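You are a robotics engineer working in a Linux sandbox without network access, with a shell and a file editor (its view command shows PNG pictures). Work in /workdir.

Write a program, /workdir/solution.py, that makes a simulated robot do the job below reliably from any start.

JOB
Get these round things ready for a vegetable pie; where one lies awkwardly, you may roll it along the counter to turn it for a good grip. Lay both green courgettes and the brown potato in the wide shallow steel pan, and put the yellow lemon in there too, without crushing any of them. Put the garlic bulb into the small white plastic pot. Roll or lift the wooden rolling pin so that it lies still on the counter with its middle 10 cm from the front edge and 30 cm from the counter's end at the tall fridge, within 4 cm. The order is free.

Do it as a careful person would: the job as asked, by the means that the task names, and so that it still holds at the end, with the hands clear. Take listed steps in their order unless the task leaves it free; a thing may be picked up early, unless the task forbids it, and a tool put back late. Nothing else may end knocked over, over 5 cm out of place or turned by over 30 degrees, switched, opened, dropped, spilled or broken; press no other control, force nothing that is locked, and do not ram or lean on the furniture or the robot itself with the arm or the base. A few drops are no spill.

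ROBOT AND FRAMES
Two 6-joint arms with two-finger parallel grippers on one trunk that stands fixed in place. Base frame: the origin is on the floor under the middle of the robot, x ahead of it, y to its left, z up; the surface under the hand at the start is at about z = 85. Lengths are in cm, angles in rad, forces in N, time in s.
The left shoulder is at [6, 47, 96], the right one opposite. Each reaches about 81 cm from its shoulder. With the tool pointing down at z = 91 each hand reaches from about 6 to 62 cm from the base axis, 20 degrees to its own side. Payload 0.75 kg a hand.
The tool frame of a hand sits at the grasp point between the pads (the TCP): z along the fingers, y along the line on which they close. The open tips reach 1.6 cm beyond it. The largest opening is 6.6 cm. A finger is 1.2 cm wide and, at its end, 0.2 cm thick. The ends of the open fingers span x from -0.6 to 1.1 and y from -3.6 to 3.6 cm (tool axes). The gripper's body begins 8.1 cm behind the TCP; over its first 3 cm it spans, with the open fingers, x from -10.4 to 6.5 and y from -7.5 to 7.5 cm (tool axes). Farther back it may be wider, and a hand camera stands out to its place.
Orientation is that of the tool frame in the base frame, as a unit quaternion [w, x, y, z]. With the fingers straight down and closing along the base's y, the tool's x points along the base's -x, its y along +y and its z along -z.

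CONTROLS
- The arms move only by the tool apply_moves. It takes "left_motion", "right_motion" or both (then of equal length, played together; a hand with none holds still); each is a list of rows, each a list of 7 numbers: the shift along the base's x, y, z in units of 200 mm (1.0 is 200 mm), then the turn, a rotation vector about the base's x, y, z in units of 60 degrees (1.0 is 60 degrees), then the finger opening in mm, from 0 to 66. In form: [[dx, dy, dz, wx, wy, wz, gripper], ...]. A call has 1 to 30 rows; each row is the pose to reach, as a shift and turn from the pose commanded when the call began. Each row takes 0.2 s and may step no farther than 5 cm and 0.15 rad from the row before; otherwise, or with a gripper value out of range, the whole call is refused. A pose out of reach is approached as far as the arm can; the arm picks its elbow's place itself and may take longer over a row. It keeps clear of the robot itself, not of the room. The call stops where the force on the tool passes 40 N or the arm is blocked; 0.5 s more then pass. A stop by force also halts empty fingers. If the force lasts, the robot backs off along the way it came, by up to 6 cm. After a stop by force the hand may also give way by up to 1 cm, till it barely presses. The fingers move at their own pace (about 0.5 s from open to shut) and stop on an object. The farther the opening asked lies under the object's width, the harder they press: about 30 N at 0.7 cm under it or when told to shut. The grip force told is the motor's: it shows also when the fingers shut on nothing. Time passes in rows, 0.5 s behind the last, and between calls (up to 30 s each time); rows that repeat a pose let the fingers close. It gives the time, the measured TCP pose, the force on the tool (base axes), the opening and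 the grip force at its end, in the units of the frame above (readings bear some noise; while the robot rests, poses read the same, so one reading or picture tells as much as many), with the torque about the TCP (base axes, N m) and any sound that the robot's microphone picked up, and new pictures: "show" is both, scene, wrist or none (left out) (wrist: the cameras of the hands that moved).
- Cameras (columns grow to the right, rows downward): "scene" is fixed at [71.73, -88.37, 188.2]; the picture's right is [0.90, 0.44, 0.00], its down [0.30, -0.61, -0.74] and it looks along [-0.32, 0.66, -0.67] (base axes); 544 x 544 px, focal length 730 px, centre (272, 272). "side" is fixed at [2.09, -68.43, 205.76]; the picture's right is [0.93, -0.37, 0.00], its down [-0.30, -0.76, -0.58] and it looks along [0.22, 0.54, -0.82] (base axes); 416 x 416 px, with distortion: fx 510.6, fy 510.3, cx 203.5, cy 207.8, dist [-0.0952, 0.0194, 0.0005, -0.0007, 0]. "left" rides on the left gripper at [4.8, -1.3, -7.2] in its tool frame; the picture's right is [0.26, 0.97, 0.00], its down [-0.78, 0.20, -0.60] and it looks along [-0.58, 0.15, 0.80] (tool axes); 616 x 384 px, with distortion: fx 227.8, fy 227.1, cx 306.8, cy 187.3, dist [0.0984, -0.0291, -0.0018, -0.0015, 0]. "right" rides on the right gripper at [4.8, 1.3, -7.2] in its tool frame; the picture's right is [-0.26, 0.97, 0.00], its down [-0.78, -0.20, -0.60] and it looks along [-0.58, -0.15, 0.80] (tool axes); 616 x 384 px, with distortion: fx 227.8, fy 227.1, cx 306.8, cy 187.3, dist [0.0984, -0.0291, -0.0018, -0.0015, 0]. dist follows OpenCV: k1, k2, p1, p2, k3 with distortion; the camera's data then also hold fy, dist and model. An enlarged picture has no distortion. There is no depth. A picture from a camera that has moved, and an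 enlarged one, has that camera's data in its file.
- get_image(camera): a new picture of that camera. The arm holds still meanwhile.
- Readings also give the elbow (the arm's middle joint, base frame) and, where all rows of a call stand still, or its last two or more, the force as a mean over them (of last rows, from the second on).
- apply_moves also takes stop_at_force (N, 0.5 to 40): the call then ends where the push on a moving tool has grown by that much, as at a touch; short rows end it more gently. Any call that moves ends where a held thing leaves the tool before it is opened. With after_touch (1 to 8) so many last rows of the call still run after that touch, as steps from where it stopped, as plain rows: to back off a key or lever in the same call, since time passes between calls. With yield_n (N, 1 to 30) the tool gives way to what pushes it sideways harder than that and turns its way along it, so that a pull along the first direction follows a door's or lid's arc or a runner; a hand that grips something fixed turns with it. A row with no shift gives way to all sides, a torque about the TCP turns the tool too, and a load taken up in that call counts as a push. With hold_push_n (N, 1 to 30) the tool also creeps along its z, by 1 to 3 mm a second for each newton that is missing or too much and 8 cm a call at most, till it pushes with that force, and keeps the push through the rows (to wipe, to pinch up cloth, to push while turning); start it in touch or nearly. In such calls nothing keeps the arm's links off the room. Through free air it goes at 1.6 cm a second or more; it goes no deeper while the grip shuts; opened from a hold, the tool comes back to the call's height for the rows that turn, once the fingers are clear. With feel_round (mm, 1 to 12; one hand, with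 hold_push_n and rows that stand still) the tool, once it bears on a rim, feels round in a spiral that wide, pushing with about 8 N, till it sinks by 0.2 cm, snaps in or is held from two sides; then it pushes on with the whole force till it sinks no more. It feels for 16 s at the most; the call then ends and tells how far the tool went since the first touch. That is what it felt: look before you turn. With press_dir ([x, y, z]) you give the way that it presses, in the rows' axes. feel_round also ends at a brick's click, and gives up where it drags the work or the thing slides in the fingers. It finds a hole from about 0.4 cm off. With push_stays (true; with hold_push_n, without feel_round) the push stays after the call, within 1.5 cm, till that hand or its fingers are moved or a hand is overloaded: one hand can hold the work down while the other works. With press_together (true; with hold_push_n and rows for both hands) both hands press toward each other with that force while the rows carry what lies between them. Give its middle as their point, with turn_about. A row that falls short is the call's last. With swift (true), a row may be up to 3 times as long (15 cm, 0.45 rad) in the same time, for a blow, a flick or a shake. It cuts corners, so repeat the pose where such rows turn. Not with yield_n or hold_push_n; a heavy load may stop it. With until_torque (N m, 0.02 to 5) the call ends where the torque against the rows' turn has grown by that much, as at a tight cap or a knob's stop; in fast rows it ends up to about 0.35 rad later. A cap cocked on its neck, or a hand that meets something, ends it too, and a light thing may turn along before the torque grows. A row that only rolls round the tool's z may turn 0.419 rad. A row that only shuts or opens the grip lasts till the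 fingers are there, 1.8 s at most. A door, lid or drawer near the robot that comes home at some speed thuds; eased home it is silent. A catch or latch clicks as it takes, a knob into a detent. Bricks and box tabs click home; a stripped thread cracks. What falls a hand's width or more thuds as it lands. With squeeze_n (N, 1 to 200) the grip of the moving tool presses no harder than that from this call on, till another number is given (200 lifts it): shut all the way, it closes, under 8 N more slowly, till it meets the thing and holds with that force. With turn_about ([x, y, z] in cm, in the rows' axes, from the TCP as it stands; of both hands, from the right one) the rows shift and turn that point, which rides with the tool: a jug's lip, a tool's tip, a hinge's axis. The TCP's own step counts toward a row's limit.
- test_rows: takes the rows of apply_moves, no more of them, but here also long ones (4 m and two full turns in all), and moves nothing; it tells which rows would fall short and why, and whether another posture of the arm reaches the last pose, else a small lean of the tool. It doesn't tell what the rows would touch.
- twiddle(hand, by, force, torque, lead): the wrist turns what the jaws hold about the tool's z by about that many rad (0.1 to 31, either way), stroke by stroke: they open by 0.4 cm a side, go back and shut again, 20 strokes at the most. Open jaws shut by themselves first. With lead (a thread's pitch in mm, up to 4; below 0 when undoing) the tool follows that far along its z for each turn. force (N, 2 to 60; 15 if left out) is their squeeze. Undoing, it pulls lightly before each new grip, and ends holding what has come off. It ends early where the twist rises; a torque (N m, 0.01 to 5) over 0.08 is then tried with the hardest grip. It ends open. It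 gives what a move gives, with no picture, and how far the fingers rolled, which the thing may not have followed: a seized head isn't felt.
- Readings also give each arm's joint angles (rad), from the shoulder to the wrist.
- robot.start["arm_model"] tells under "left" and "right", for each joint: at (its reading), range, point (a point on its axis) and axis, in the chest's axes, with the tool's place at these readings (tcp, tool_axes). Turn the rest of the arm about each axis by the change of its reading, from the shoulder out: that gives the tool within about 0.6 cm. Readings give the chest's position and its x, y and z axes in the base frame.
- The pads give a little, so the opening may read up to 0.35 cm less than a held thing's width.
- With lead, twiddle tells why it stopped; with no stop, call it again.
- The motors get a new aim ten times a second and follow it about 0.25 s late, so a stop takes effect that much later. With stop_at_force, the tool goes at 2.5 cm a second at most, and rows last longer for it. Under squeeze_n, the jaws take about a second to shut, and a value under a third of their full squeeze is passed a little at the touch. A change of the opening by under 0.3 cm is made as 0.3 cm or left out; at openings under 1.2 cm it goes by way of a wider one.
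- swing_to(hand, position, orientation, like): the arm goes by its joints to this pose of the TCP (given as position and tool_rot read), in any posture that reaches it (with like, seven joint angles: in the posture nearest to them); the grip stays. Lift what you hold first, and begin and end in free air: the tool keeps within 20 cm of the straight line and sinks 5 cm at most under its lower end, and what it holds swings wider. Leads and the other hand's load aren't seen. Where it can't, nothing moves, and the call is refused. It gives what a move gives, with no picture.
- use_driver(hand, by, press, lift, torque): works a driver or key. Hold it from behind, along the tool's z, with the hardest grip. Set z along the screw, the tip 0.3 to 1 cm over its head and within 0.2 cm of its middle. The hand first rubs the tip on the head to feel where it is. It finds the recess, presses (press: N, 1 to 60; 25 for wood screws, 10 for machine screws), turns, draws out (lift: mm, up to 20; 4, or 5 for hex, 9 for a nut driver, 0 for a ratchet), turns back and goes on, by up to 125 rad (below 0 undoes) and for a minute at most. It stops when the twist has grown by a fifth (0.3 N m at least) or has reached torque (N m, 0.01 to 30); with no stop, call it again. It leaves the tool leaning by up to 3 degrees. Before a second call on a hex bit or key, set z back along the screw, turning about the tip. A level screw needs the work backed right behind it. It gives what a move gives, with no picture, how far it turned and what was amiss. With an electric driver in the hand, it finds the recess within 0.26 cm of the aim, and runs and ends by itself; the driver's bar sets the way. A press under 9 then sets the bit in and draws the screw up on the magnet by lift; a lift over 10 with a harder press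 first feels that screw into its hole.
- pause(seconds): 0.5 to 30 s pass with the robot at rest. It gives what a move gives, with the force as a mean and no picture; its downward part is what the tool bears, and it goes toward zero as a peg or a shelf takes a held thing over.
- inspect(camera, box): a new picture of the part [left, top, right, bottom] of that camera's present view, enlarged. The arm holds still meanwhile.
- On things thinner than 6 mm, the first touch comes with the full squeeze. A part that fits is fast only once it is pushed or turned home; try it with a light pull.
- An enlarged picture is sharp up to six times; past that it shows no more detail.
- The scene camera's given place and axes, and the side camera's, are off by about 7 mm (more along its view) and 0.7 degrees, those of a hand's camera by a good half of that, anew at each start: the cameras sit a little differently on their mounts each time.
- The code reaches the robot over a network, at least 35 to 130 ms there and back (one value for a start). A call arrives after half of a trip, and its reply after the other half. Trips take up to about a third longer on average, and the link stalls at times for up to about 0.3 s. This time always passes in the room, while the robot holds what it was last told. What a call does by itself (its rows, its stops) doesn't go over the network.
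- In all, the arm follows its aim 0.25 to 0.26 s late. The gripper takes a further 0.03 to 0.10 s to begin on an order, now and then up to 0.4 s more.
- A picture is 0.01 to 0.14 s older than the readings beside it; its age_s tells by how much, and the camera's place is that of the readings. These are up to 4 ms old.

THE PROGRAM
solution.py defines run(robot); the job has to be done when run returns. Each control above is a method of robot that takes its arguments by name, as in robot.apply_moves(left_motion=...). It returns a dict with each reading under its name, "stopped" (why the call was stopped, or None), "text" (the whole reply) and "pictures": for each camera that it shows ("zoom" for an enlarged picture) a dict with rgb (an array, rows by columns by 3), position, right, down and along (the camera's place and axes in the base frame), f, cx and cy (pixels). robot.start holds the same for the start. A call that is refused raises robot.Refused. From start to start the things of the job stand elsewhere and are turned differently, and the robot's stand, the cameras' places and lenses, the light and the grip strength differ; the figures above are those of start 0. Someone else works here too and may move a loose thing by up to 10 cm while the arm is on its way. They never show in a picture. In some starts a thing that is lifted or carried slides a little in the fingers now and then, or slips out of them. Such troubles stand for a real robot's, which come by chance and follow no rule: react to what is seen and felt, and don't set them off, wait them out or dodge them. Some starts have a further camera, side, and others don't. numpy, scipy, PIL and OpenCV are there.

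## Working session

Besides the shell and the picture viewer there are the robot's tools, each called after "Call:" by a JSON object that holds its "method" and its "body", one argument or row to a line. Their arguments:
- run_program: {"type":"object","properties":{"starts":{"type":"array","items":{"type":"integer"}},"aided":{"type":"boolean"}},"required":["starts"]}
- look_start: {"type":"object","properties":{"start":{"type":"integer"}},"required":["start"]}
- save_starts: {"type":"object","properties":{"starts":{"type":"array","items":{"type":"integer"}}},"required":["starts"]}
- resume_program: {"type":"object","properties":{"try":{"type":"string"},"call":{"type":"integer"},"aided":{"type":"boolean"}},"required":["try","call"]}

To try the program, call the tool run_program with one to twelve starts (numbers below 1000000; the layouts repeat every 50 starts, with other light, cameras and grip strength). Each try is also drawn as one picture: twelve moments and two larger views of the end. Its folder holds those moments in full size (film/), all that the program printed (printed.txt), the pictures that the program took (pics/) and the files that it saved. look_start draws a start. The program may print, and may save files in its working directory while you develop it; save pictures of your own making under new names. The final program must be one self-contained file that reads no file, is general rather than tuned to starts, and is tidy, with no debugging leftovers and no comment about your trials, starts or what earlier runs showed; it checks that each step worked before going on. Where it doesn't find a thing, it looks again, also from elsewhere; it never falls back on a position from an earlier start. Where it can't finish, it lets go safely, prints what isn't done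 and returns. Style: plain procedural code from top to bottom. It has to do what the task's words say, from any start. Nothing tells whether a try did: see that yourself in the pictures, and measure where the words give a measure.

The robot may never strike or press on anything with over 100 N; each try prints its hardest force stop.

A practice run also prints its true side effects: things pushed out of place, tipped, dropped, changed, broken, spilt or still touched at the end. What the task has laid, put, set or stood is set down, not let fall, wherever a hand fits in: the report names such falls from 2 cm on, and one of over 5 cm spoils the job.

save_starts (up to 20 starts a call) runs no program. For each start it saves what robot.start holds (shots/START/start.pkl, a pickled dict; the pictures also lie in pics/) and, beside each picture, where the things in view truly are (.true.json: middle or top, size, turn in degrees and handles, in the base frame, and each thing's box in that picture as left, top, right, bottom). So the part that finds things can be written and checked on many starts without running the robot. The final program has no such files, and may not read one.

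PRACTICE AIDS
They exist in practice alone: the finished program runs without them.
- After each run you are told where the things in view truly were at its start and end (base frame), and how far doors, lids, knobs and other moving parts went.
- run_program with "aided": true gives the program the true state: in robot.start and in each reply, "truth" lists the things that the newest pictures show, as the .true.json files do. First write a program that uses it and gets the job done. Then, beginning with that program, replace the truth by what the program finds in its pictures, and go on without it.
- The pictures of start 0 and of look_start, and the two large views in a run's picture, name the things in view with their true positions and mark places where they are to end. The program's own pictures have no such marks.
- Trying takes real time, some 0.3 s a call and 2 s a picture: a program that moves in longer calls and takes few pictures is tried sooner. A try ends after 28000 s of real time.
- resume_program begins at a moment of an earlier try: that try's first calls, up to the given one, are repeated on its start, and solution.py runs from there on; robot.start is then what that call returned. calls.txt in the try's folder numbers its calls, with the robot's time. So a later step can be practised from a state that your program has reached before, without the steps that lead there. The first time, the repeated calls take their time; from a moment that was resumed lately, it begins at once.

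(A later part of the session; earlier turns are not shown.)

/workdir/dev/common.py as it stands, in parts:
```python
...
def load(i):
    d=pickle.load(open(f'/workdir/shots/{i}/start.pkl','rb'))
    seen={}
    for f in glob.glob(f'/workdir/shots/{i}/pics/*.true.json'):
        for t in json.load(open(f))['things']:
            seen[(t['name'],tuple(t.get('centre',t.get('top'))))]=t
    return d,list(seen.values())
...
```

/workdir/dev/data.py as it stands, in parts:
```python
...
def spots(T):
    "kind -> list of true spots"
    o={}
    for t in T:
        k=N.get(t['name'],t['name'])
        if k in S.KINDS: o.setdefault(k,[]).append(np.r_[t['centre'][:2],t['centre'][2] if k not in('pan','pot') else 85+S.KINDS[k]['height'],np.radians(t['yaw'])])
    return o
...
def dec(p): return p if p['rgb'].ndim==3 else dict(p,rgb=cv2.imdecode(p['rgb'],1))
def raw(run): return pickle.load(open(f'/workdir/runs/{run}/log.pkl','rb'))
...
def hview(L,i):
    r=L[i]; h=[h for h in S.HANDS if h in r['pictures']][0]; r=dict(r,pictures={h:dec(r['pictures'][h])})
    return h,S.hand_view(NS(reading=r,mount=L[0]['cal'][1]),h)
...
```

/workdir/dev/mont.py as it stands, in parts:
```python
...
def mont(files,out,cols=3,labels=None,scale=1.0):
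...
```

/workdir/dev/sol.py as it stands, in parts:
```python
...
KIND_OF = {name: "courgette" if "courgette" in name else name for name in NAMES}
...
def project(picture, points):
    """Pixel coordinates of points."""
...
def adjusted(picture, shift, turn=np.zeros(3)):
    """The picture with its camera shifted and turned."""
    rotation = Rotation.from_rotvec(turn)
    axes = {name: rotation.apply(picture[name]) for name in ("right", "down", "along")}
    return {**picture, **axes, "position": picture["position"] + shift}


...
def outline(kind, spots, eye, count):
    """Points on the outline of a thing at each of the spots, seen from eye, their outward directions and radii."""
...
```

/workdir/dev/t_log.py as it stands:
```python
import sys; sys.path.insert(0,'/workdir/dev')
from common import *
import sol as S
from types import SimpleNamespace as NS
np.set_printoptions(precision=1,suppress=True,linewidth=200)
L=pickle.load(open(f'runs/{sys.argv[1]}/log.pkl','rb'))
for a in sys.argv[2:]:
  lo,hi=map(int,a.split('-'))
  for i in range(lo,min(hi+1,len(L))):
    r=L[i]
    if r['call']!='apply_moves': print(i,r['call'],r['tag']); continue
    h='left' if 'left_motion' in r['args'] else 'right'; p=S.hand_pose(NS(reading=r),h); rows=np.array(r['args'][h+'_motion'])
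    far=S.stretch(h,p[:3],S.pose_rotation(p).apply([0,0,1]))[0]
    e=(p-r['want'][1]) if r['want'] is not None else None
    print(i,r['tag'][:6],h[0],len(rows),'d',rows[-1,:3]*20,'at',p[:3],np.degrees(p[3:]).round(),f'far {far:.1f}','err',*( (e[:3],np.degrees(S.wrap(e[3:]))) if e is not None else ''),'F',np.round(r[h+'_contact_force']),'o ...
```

```bash
cd /workdir; export OMP_NUM_THREADS=1; python dev/t_log.py 013_start115 52-72 | cut -c1-170 | head -24; cat > dev/t_fits.py <<'E'
from data import *
L=raw(sys.argv[1]); ims=[]; labs=[]; names=sys.argv[3].split(',') if len(sys.argv)>3 else None
lo,hi=map(int,sys.argv[2].split('-'))
for i in range(lo,min(hi+1,len(L))):
    r=L[i]; first=True
    for n in r.get('notes',[]):
        if n['f']!='best_fit' or names and not any(a in n['args'][0] for a in names): continue
        name=n['args'][0]; kind=S.KIND_OF[name]; sc,sp=n['result']; cam=list(r['pictures'])[0]
        O=spots(r.get('truth',[])); print(i,cam,name,f'{sc:.2f}',sp,'was',n['before'].get(name),'true',O.get(kind))
        v=hview(L,i)[1] if cam!='scene' else S.adjusted(dec(r['pictures'][cam]),*L[0]['cal'][0])
        if first: im=v['rgb'][...,::-1].copy(); ims.append(im); labs.append(f'{i} {sc:.2f}'); first=False
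        for s,c in((n['before'].get(name),(255,0,255)),(sp,(255,255,0))):
            if s is not None:
                for q in S.project(v,S.outline(kind,s,v['position'],60)[0]): cv2.circle(im,tuple(np.clip(q,-999,999).astype(int)),2 if cam!='scene' else 1,c,-1)
ims=[cv2.copyMakeBorder(im,0,0,0,0,0) if im.shape[1]==616 else cv2.copyMakeBorder(cv2.resize(im,(384,384)),0,0,0,232,0) for im in ims][:9]
mont(ims,'/workdir/dev/a.jpg',3,labs[:9],.75)
E
cd dev; python t_fits.py 013_start110 140-190 second | cut -c1-220 | head -24
```

```text
52  l 2 d [-0.1  0.  -1.3] at [28.9 32.1 87.4] [-87.  -0.  -0.] far 29.7 err [-0.   0.1 -0. ] [ 0.2 -0.2 -0.1] F [ 1. -2.  7.] op 6.6 0.0  
53  l 3 d [0. 0. 0.] at [28.9 32.1 87.3] [-87.  -0.  -0.] far 29.6 err F [-1.  1.  7.] op 5.61 15.2  
54  l 12 d [ 0.  -0.  14.1] at [ 28.8  32.2 100.2] [-87.  -2.   1.] far 37.0 err F [  1.  -2. -11.] op 5.61 15.1  
55  l 20 d [ 13.4 -21.8  -1. ] at [ 42.3  10.4 100.1] [-81.  -0.  -0.] far 56.8 err [-0.1  0.5  0.1] [-0.4 -0.3 -0.3] F [-0. -0.  4.] op 5.61 14.5  
56 get_image 
57  l 8 d [ 1.2 -1.7 -5.4] at [43.5  8.7 94.7] [-81.   0.  -0.] far 56.7 err [-0.  -0.1 -0.1] [ 0.1  0.  -0.4] F [2. 0. 5.] op 5.61 15.3  
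58  l 4 d [ 0.5 -0.4 -2.4] at [43.8  8.4 93.5] [-81.   1.  -0.] far 56.6 err [-0.1  0.1  1.3] [-0.1  0.6 -0.4] F [-11.  12.  11.] op 5.55 14.6  
59  l 2 d [ 0.1 -0.1 -1.3] at [44.   8.2 93.3] [-81.   1.  -1.] far 56.6 err [ 0.  -0.1  1.1] [-0.5  0.6 -1. ] F [-18.  18.  17.] op 5.52 12.7  
60  l 10 d [-2.   2.1 10.1] at [42.2 10.2 98.2] [-81.  -2.   3.] far 57.4 err F [ 1. -1. -9.] op 5.49 15.7  
61  l 22 d [-11.7  20.6  -0.2] at [ 30.5  30.6 100.4] [-87.  -1.   0.] far 38.6 err [ 1.6 -1.5  0.4] [ 0.3 -1.4  0.4] F [11. -9.  2.] op 5.49 14.8  
62  l 2 d [-1.5  1.6 -0.8] at [28.9 32.4 99.7] [-87.  -1.   0.] far 36.4 err [ 0.   0.3 -0.3] [-0.3 -1.3  0.2] F [12. -8.  2.] op 5.49 14.5  
63  l 8 d [-0.  -0.3 -5.4] at [28.8 32.2 95.2] [-87.   1.  -1.] far 32.8 err [-0.1  0.2  0.8] [ 0.2  1.2 -1.1] F [0. 0. 5.] op 5.49 14.7  
64  l 2 d [ 0.1 -0.2 -0.8] at [28.8 32.2 94.1] [-87.  -0.   0.] far 32.7 err [-0.1  0.1 -0.2] [ 0.1 -0.2  0. ] F [-3.  3.  2.] op 5.49 14.9  
65  l 4 d [ 0.1 -0.1 -2.3] at [29.1 31.9 92. ] [-87.  -0.  -0.] far 31.9 err [ 0.2 -0.1  0.2] [-0.2 -0.  -0.2] F [1. 0. 4.] op 5.49 15.6  
66  l 4 d [-0.2  0.1 -2. ] at [29.  32.1 90. ] [-87.   0.   0.] far 30.8 err [ 0.1 -0.   0. ] [-0.2  0.2  0.2] F [ 1. -0.  6.] op 5.49 14.5  
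67  l 2 d [-0.1  0.  -1.5] at [28.8 32.1 88.6] [-87.   0.  -0.] far 30.0 err [-0.1 -0.   0. ] [-0.2  0.2 -0.2] F [ 0. -1.  5.] op 5.49 14.5  
68  l 2 d [ 0.1  0.  -1.2] at [28.9 32.  87.3] [-87.  -0.  -0.] far 29.6 err [ 0.  -0.  -0.1] [ 0.2 -0.1 -0.2] F [-0. -2.  5.] op 5.49 14.9  
69  l 3 d [0. 0. 0.] at [28.9 32.1 87.3] [-87.  -0.  -0.] far 29.6 err F [ 1. -1.  1.] op 6.6 0.0  
70  l 2 d [0.  0.  1.2] at [28.5 32.4 87.5] [-87.  -1.   1.] far 29.8 err [-0.4  0.3 -1. ] [ 0.1 -1.2  1.4] F [ 1.  1. -9.] op 6.6 0.1  
71  l 4 d [ 0.4 -0.3  2.6] at [28.9 32.  90. ] [-87.  -0.  -0.] far 30.8 err [ 0.1 -0.1 -0.1] [ 0.1 -0.2 -0.2] F [ -1.  -2. -10.] op 6.6 0.1  
72  l 6 d [-0.   0.   4.6] at [29.1 32.  94.6] [-87.  -0.  -0.] far 33.3 err F [ 1. -1. -8.] op 6.6 0.1  
142 right second courgette 1.02 [40.61 -7.47 87.1   1.29] was [42.44 -8.   87.1   1.31] true [array([40.4 , -6.8 , 86.7 , -1.88]), array([67.3, 10.6, 87.1,  2.3])]
145 scene second courgette 0.82 [40.53 -7.3  87.1   1.25] was [40.61 -7.47 87.1   1.29] true [array([40.4 , -6.8 , 86.7 , -1.88]), array([67.3, 10.6, 87.1,  2.3])]
167 scene second courgette 0.88 [40.51 -7.36 87.1   1.26] was [40.53 -7.3  87.1   1.25] true [array([40.4 , -6.8 , 86.7 , -1.88]), array([67.3, 10.6, 87.1,  2.3])]
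168 left second courgette 0.48 [40.76 -4.56 87.1   1.21] was [40.51 -7.36 87.1   1.26] true [array([40.4 , -6.8 , 86.7 , -1.88]), array([67.3, 10.6, 87.1,  2.3])]
170 scene second courgette 0.50 [40.52 -7.42 87.1   1.26] was None true [array([40.4 , -6.8 , 86.7 , -1.88]), array([67.3, 10.6, 87.1,  2.3])]
171 left second courgette 0.51 [42.23 -0.55 87.1   1.34] was [40.52 -7.42 87.1   1.26] true [array([40.4 , -6.8 , 86.7 , -1.88]), array([67.3, 10.6, 87.1,  2.3])]
173 scene second courgette 0.36 [41.94 -2.32 87.1   1.24] was [42.23 -0.55 87.1   1.34] true [array([40.4 , -6.8 , 86.7 , -1.88]), array([67.3, 10.6, 87.1,  2.3])]
174 right second courgette 0.32 [42.68 -0.84 87.1   1.29] was [42.23 -0.55 87.1   1.34] true [array([40.4 , -6.8 , 86.7 , -1.88]), array([67.3, 10.6, 87.1,  2.3])]
176 scene second courgette 0.27 [41.42 -4.1  87.1   1.24] was None true [array([40.4 , -6.8 , 86.7 , -1.88]), array([67.3, 10.6, 87.1,  2.3])]
177 left second courgette 0.00 None was None true [array([40.4 , -6.8 , 86.7 , -1.88]), array([67.3, 10.6, 87.1,  2.3])]
178 left second courgette 0.00 None was None true [array([40.4 , -6.8 , 86.7 , -1.88]), array([67.3, 10.6, 87.1,  2.3])]
179 left second courgette 0.56 [68.54 10.88 87.5   2.28] was None true [array([40.4 , -6.8 , 86.7 , -1.88]), array([67.3, 10.6, 87.1,  2.3])]
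180 left second courgette 0.48 [72.38  9.83 87.5   2.28] was None true [array([40.4 , -6.8 , 86.7 , -1.88]), array([67.3, 10.6, 87.1,  2.3])]
182 right second courgette 0.00 None was None true [array([40.4 , -6.8 , 86.7 , -1.88]), array([67.3, 10.6, 87.1,  2.3])]
183 right second courgette 0.00 None was None true [array([40.4 , -6.8 , 86.7 , -1.88]), array([67.3, 10.6, 87.1,  2.3])]
184 right second courgette 0.35 [41.29 -4.97 87.1   1.32] was None true [array([40.4 , -6.8 , 86.7 , -1.88]), array([67.3, 10.6, 87.1,  2.3])]
185 right second courgette 0.44 [40.33 -7.37 87.1   1.27] was None true [array([40.4 , -6.8 , 86.7 , -1.88]), array([67.3, 10.6, 87.1,  2.3])]
190 scene second courgette 0.12 [67.5  10.33 87.5   2.28] was [68.54 10.88 87.5   2.28] true [array([40.4 , -6.8 , 86.7 , -1.88]), array([67.3, 10.6, 87.1,  2.3])]
```

View /workdir/dev/a.jpg

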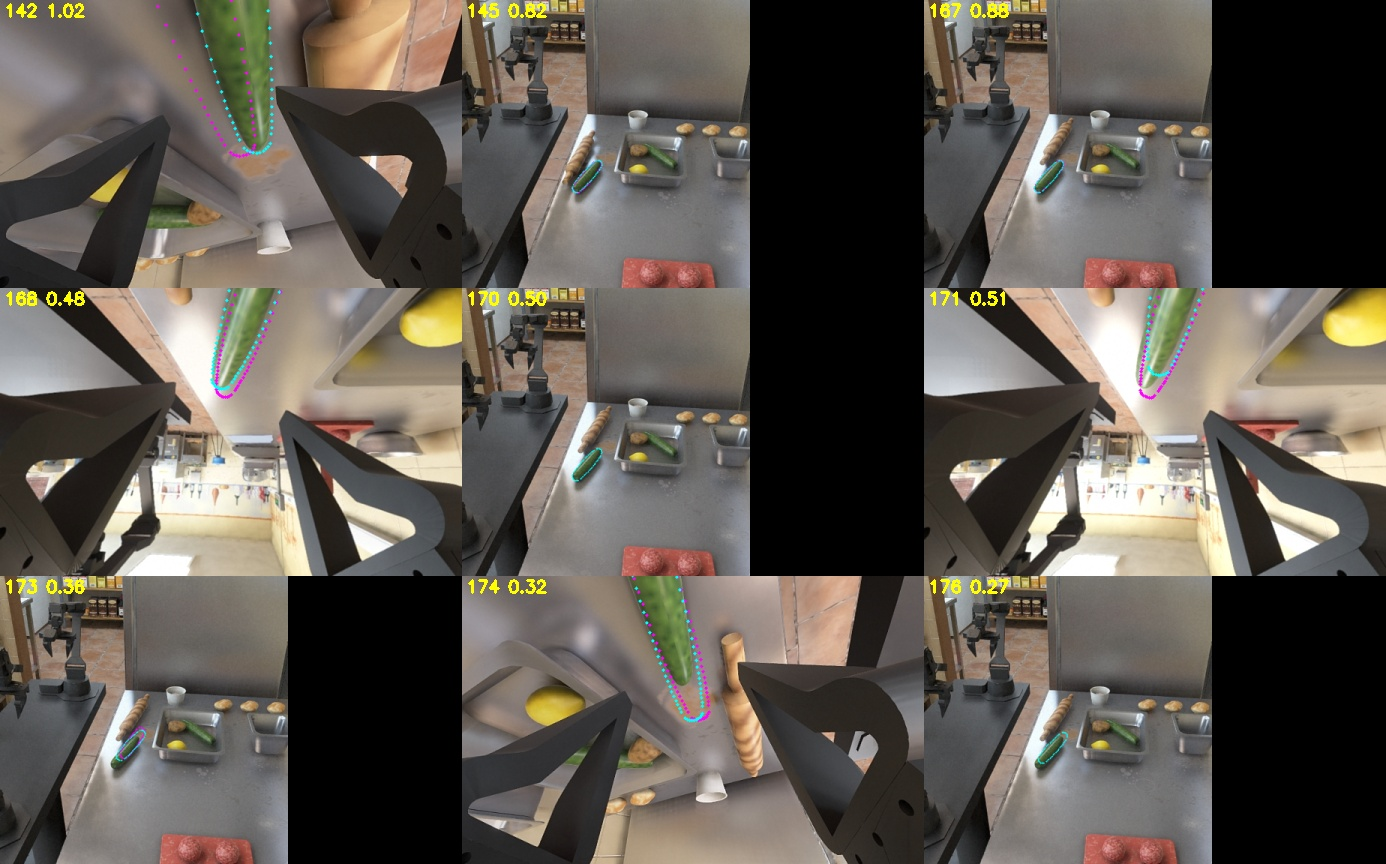

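```bash
cd /workdir/dev; export OMP_NUM_THREADS=1; python t_fits.py 013_start119 160-200 pin | cut -c1-150 | head -16; cp a.jpg b.jpg; python t_fits.py 013_start115 20-80 pan | cut -c1-150 | head; python -c "
import cv2,numpy as np
a,b=cv2.imread('a.jpg'),cv2.imread('b.jpg')
cv2.imwrite('a.jpg',np.vstack([a[:288],b[:576]]))"
```

```text
165 scene rolling pin 0.88 [ 27.   -15.51  87.6    1.49] was [ 27.   -15.5   87.6    1.49] true [array([ 27.  , -15.7 ,  87.6 ,  -1.66])]
166 left rolling pin 0.46 [ 27.09 -15.33  87.6    1.47] was [ 27.   -15.51  87.6    1.49] true [array([ 27.  , -15.7 ,  87.6 ,  -1.66])]
168 scene rolling pin 0.51 [ 27.01 -15.53  87.6    1.49] was None true [array([ 27.  , -15.7 ,  87.6 ,  -1.66])]
169 left rolling pin 0.40 [ 26.69 -19.11  87.6    1.47] was [ 27.01 -15.53  87.6    1.49] true [array([ 27.  , -15.7 ,  87.6 ,  -1.66])]
171 scene rolling pin 0.35 [ 26.74 -21.38  87.6    1.55] was None true [array([ 27.  , -15.7 ,  87.6 ,  -1.66])]
172 left rolling pin 0.28 [73.33 41.67 87.6   3.1 ] was None true [array([ 27.  , -15.7 ,  87.6 ,  -1.66])]
173 left rolling pin 0.17 [73.71 41.84 87.6   3.11] was None true [array([ 27.  , -15.7 ,  87.6 ,  -1.66])]
174 left rolling pin 0.04 [74.99 32.06 87.6   2.46] was None true [array([ 27.  , -15.7 ,  87.6 ,  -1.66])]
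175 left rolling pin 0.08 [ 73.84 -41.44  87.6    2.97] was None true [array([ 27.  , -15.7 ,  87.6 ,  -1.66])]
177 right rolling pin 0.28 [ 26.95 -21.35  87.6    1.55] was None true [array([ 27.  , -15.7 ,  87.6 ,  -1.66])]
178 right rolling pin 0.00 [ 49.54 -25.71  88.     2.33] was None true [array([ 27.  , -15.7 ,  87.6 ,  -1.66])]
179 right rolling pin 0.10 [ 55.21 -29.71  88.     3.02] was None true [array([ 27.  , -15.7 ,  87.6 ,  -1.66])]
180 right rolling pin 0.70 [26.82 -8.67 87.6   1.45] was None true [array([ 27.  , -15.7 ,  87.6 ,  -1.66])]
184 left rolling pin 0.63 [27.7  -8.77 87.6   1.47] was [26.82 -8.67 87.6   1.45] true [array([ 27.  , -15.7 ,  87.6 ,  -1.66])]
186 scene rolling pin 0.38 [27.69 -8.16 87.6   1.46] was [27.7  -8.77 87.6   1.47] true [array([ 27.  , -15.7 ,  87.6 ,  -1.66])]
186 scene rolling pin 0.51 [27.68 -8.76 87.6   1.46] was [27.7  -8.77 87.6   1.47] true [array([ 27.  , -15.7 ,  87.6 ,  -1.66])]
27 scene pan 0.61 [52.63  2.49 91.5   0.16] was None true [array([58.4 ,  3.4 , 91.5 ,  0.16])]
46 scene pan 0.80 [52.45  2.47 91.5   0.16] was [52.63  2.49 91.5   0.16] true [array([58.4 ,  3.4 , 91.5 ,  0.16])]
56 scene pan 0.78 [52.49  2.45 91.5   0.16] was [52.45  2.47 91.5   0.16] true [array([58.4 ,  3.4 , 91.5 ,  0.16])]
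75 scene pan 0.80 [52.64  2.49 91.5   0.15] was [52.45  2.47 91.5   0.16] true [array([58.4 ,  3.4 , 91.5 ,  0.16])]
```

View /workdir/dev/a.jpg

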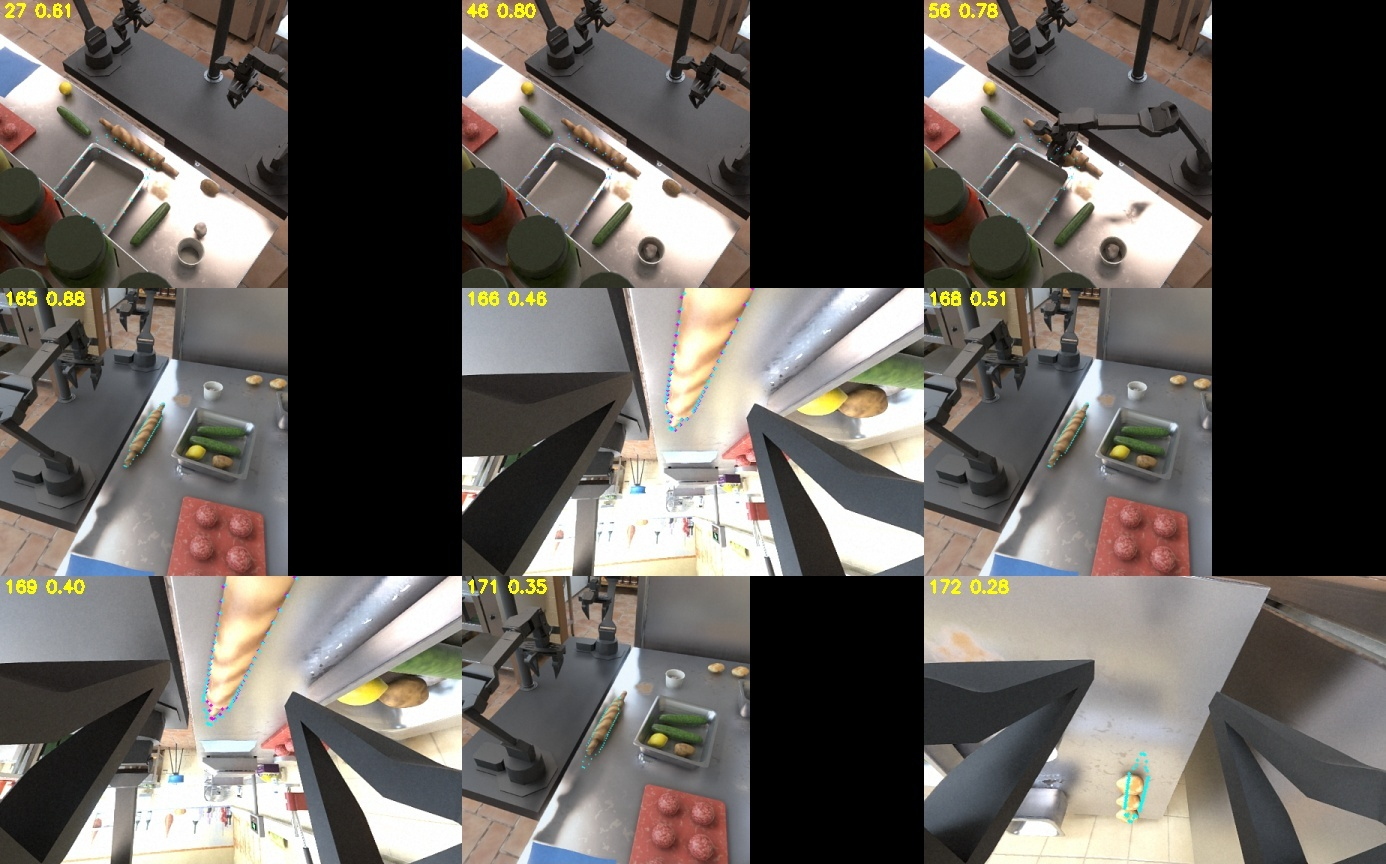

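Call:
{"method": "save_starts", "body": {
  "starts": [150,151,152,153,154,155,156,157,158,159,160,161,162,163,164,165,166,167,168,169]
}}

```text
shots/150: start.pkl, pics/000_scene.true.json, pics/000_right.true.json, pics/000_left.true.json, pics/000_side.true.json
shots/151: start.pkl, pics/000_scene.true.json, pics/000_right.true.json, pics/000_left.true.json, pics/000_side.true.json
shots/152: start.pkl, pics/000_scene.true.json, pics/000_right.true.json, pics/000_left.true.json, pics/000_side.true.json
shots/153: start.pkl, pics/000_scene.true.json, pics/000_right.true.json, pics/000_left.true.json, pics/000_side.true.json
shots/154: start.pkl, pics/000_scene.true.json, pics/000_right.true.json, pics/000_left.true.json, pics/000_side.true.json
shots/155: start.pkl, pics/000_scene.true.json, pics/000_right.true.json, pics/000_left.true.json, pics/000_side.true.json
shots/156: start.pkl, pics/000_scene.true.json, pics/000_right.true.json, pics/000_left.true.json, pics/000_side.true.json
shots/157: start.pkl, pics/000_scene.true.json, pics/000_right.true.json, pics/000_left.true.json, pics/000_side.true.json
shots/158: start.pkl, pics/000_scene.true.json, pics/000_right.true.json, pics/000_left.true.json, pics/000_side.true.json
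shots/159: start.pkl, pics/000_scene.true.json, pics/000_right.true.json, pics/000_left.true.json, pics/000_side.true.json
shots/160: start.pkl, pics/000_scene.true.json, pics/000_right.true.json, pics/000_left.true.json, pics/000_side.true.json
shots/161: start.pkl, pics/000_scene.true.json, pics/000_right.true.json, pics/000_left.true.json, pics/000_side.true.json
shots/162: start.pkl, pics/000_scene.true.json, pics/000_right.true.json, pics/000_left.true.json, pics/000_side.true.json
shots/163: start.pkl, pics/000_scene.true.json, pics/000_right.true.json, pics/000_left.true.json, pics/000_side.true.json
shots/164: start.pkl, pics/000_scene.true.json, pics/000_right.true.json, pics/000_left.true.json, pics/000_side.true.json
shots/165: start.pkl, pics/000_scene.true.json, pics/000_right.true.json, pics/000_left.true.json, pics/000_side.true.json
shots/166: start.pkl, pics/000_scene.true.json, pics/000_right.true.json, pics/000_left.true.json, pics/000_side.true.json
shots/167: start.pkl, pics/000_scene.true.json, pics/000_right.true.json, pics/000_left.true.json, pics/000_side.true.json
shots/168: start.pkl, pics/000_scene.true.json, pics/000_right.true.json, pics/000_left.true.json, pics/000_side.true.json
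shots/169: start.pkl, pics/000_scene.true.json, pics/000_right.true.json, pics/000_left.true.json, pics/000_side.true.json
```

Call:
{"method": "save_starts", "body": {
  "starts": [200,201,202,203,204,205,206,207,208,209,210,211,212,213,214,215,216,217,218,219]
}}

```text
shots/200: start.pkl, pics/000_scene.true.json, pics/000_right.true.json, pics/000_left.true.json, pics/000_side.true.json
shots/201: start.pkl, pics/000_scene.true.json, pics/000_right.true.json, pics/000_left.true.json, pics/000_side.true.json
shots/202: start.pkl, pics/000_scene.true.json, pics/000_right.true.json, pics/000_left.true.json, pics/000_side.true.json
shots/203: start.pkl, pics/000_scene.true.json, pics/000_right.true.json, pics/000_left.true.json, pics/000_side.true.json
shots/204: start.pkl, pics/000_scene.true.json, pics/000_right.true.json, pics/000_left.true.json, pics/000_side.true.json
shots/205: start.pkl, pics/000_scene.true.json, pics/000_right.true.json, pics/000_left.true.json, pics/000_side.true.json
shots/206: start.pkl, pics/000_scene.true.json, pics/000_right.true.json, pics/000_left.true.json, pics/000_side.true.json
shots/207: start.pkl, pics/000_scene.true.json, pics/000_right.true.json, pics/000_left.true.json, pics/000_side.true.json
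shots/208: start.pkl, pics/000_scene.true.json, pics/000_right.true.json, pics/000_left.true.json, pics/000_side.true.json
shots/209: start.pkl, pics/000_scene.true.json, pics/000_right.true.json, pics/000_left.true.json, pics/000_side.true.json
shots/210: start.pkl, pics/000_scene.true.json, pics/000_right.true.json, pics/000_left.true.json, pics/000_side.true.json
shots/211: start.pkl, pics/000_scene.true.json, pics/000_right.true.json, pics/000_left.true.json, pics/000_side.true.json
shots/212: start.pkl, pics/000_scene.true.json, pics/000_right.true.json, pics/000_left.true.json, pics/000_side.true.json
shots/213: start.pkl, pics/000_scene.true.json, pics/000_right.true.json, pics/000_left.true.json, pics/000_side.true.json
shots/214: start.pkl, pics/000_scene.true.json, pics/000_right.true.json, pics/000_left.true.json, pics/000_side.true.json
shots/215: start.pkl, pics/000_scene.true.json, pics/000_right.true.json, pics/000_left.true.json, pics/000_side.true.json
shots/216: start.pkl, pics/000_scene.true.json, pics/000_right.true.json, pics/000_left.true.json, pics/000_side.true.json
shots/217: start.pkl, pics/000_scene.true.json, pics/000_right.true.json, pics/000_left.true.json, pics/000_side.true.json
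shots/218: start.pkl, pics/000_scene.true.json, pics/000_right.true.json, pics/000_left.true.json, pics/000_side.true.json
shots/219: start.pkl, pics/000_scene.true.json, pics/000_right.true.json, pics/000_left.true.json, pics/000_side.true.json
```

Call:
{"method": "save_starts", "body": {
  "starts": [250,251,252,253,254,255,256,257,258,259,260,261,262,263,264,265,266,267,268,269]
}}

```text
shots/250: start.pkl, pics/000_scene.true.json, pics/000_right.true.json, pics/000_left.true.json, pics/000_side.true.json
shots/251: start.pkl, pics/000_scene.true.json, pics/000_right.true.json, pics/000_left.true.json, pics/000_side.true.json
shots/252: start.pkl, pics/000_scene.true.json, pics/000_right.true.json, pics/000_left.true.json, pics/000_side.true.json
shots/253: start.pkl, pics/000_scene.true.json, pics/000_right.true.json, pics/000_left.true.json, pics/000_side.true.json
shots/254: start.pkl, pics/000_scene.true.json, pics/000_right.true.json, pics/000_left.true.json, pics/000_side.true.json
shots/255: start.pkl, pics/000_scene.true.json, pics/000_right.true.json, pics/000_left.true.json, pics/000_side.true.json
shots/256: start.pkl, pics/000_scene.true.json, pics/000_right.true.json, pics/000_left.true.json, pics/000_side.true.json
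shots/257: start.pkl, pics/000_scene.true.json, pics/000_right.true.json, pics/000_left.true.json, pics/000_side.true.json
shots/258: start.pkl, pics/000_scene.true.json, pics/000_right.true.json, pics/000_left.true.json, pics/000_side.true.json
shots/259: start.pkl, pics/000_scene.true.json, pics/000_right.true.json, pics/000_left.true.json, pics/000_side.true.json
shots/260: start.pkl, pics/000_scene.true.json, pics/000_right.true.json, pics/000_left.true.json, pics/000_side.true.json
shots/261: start.pkl, pics/000_scene.true.json, pics/000_right.true.json, pics/000_left.true.json, pics/000_side.true.json
shots/262: start.pkl, pics/000_scene.true.json, pics/000_right.true.json, pics/000_left.true.json, pics/000_side.true.json
shots/263: start.pkl, pics/000_scene.true.json, pics/000_right.true.json, pics/000_left.true.json, pics/000_side.true.json
shots/264: start.pkl, pics/000_scene.true.json, pics/000_right.true.json, pics/000_left.true.json, pics/000_side.true.json
shots/265: start.pkl, pics/000_scene.true.json, pics/000_right.true.json, pics/000_left.true.json, pics/000_side.true.json
shots/266: start.pkl, pics/000_scene.true.json, pics/000_right.true.json, pics/000_left.true.json, pics/000_side.true.json
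shots/267: start.pkl, pics/000_scene.true.json, pics/000_right.true.json, pics/000_left.true.json, pics/000_side.true.json
shots/268: start.pkl, pics/000_scene.true.json, pics/000_right.true.json, pics/000_left.true.json, pics/000_side.true.json
shots/269: start.pkl, pics/000_scene.true.json, pics/000_right.true.json, pics/000_left.true.json, pics/000_side.true.json
```

```bash
cd /workdir/dev; export OMP_NUM_THREADS=1
cat > /tmp/a.py <<'E'
import sys; sys.path.insert(0,'/workdir/dev')
from data import *
ids=[b+i for b in(150,200,250) for i in range(20)]; ims=[]
for i in ids:
    d,T=load(i); p=d['pictures']['scene']; ims.append(cv2.resize(p['rgb'][...,::-1],(160,160),interpolation=cv2.INTER_AREA))
mont(ims,'/workdir/dev/a.jpg',10,[str(i) for i in ids])
P=np.array([load(i)[0]['pictures']['scene']['position'] for i in ids]); print(np.round(P[np.argsort(P[:,1])][::5]).T)
E
python /tmp/a.py
```

```text
[[  45.   79.   76.   59.   18.   67.   51.   38.   70.   72.   77.   87.]
 [-196. -128. -103.  -96.  -88.  -84.  -74.  -69.  -68.  -59.  -53.   44.]
 [ 224.  215.  180.  193.  151.  200.  161.  169.  163.  167.  175.  184.]]
```

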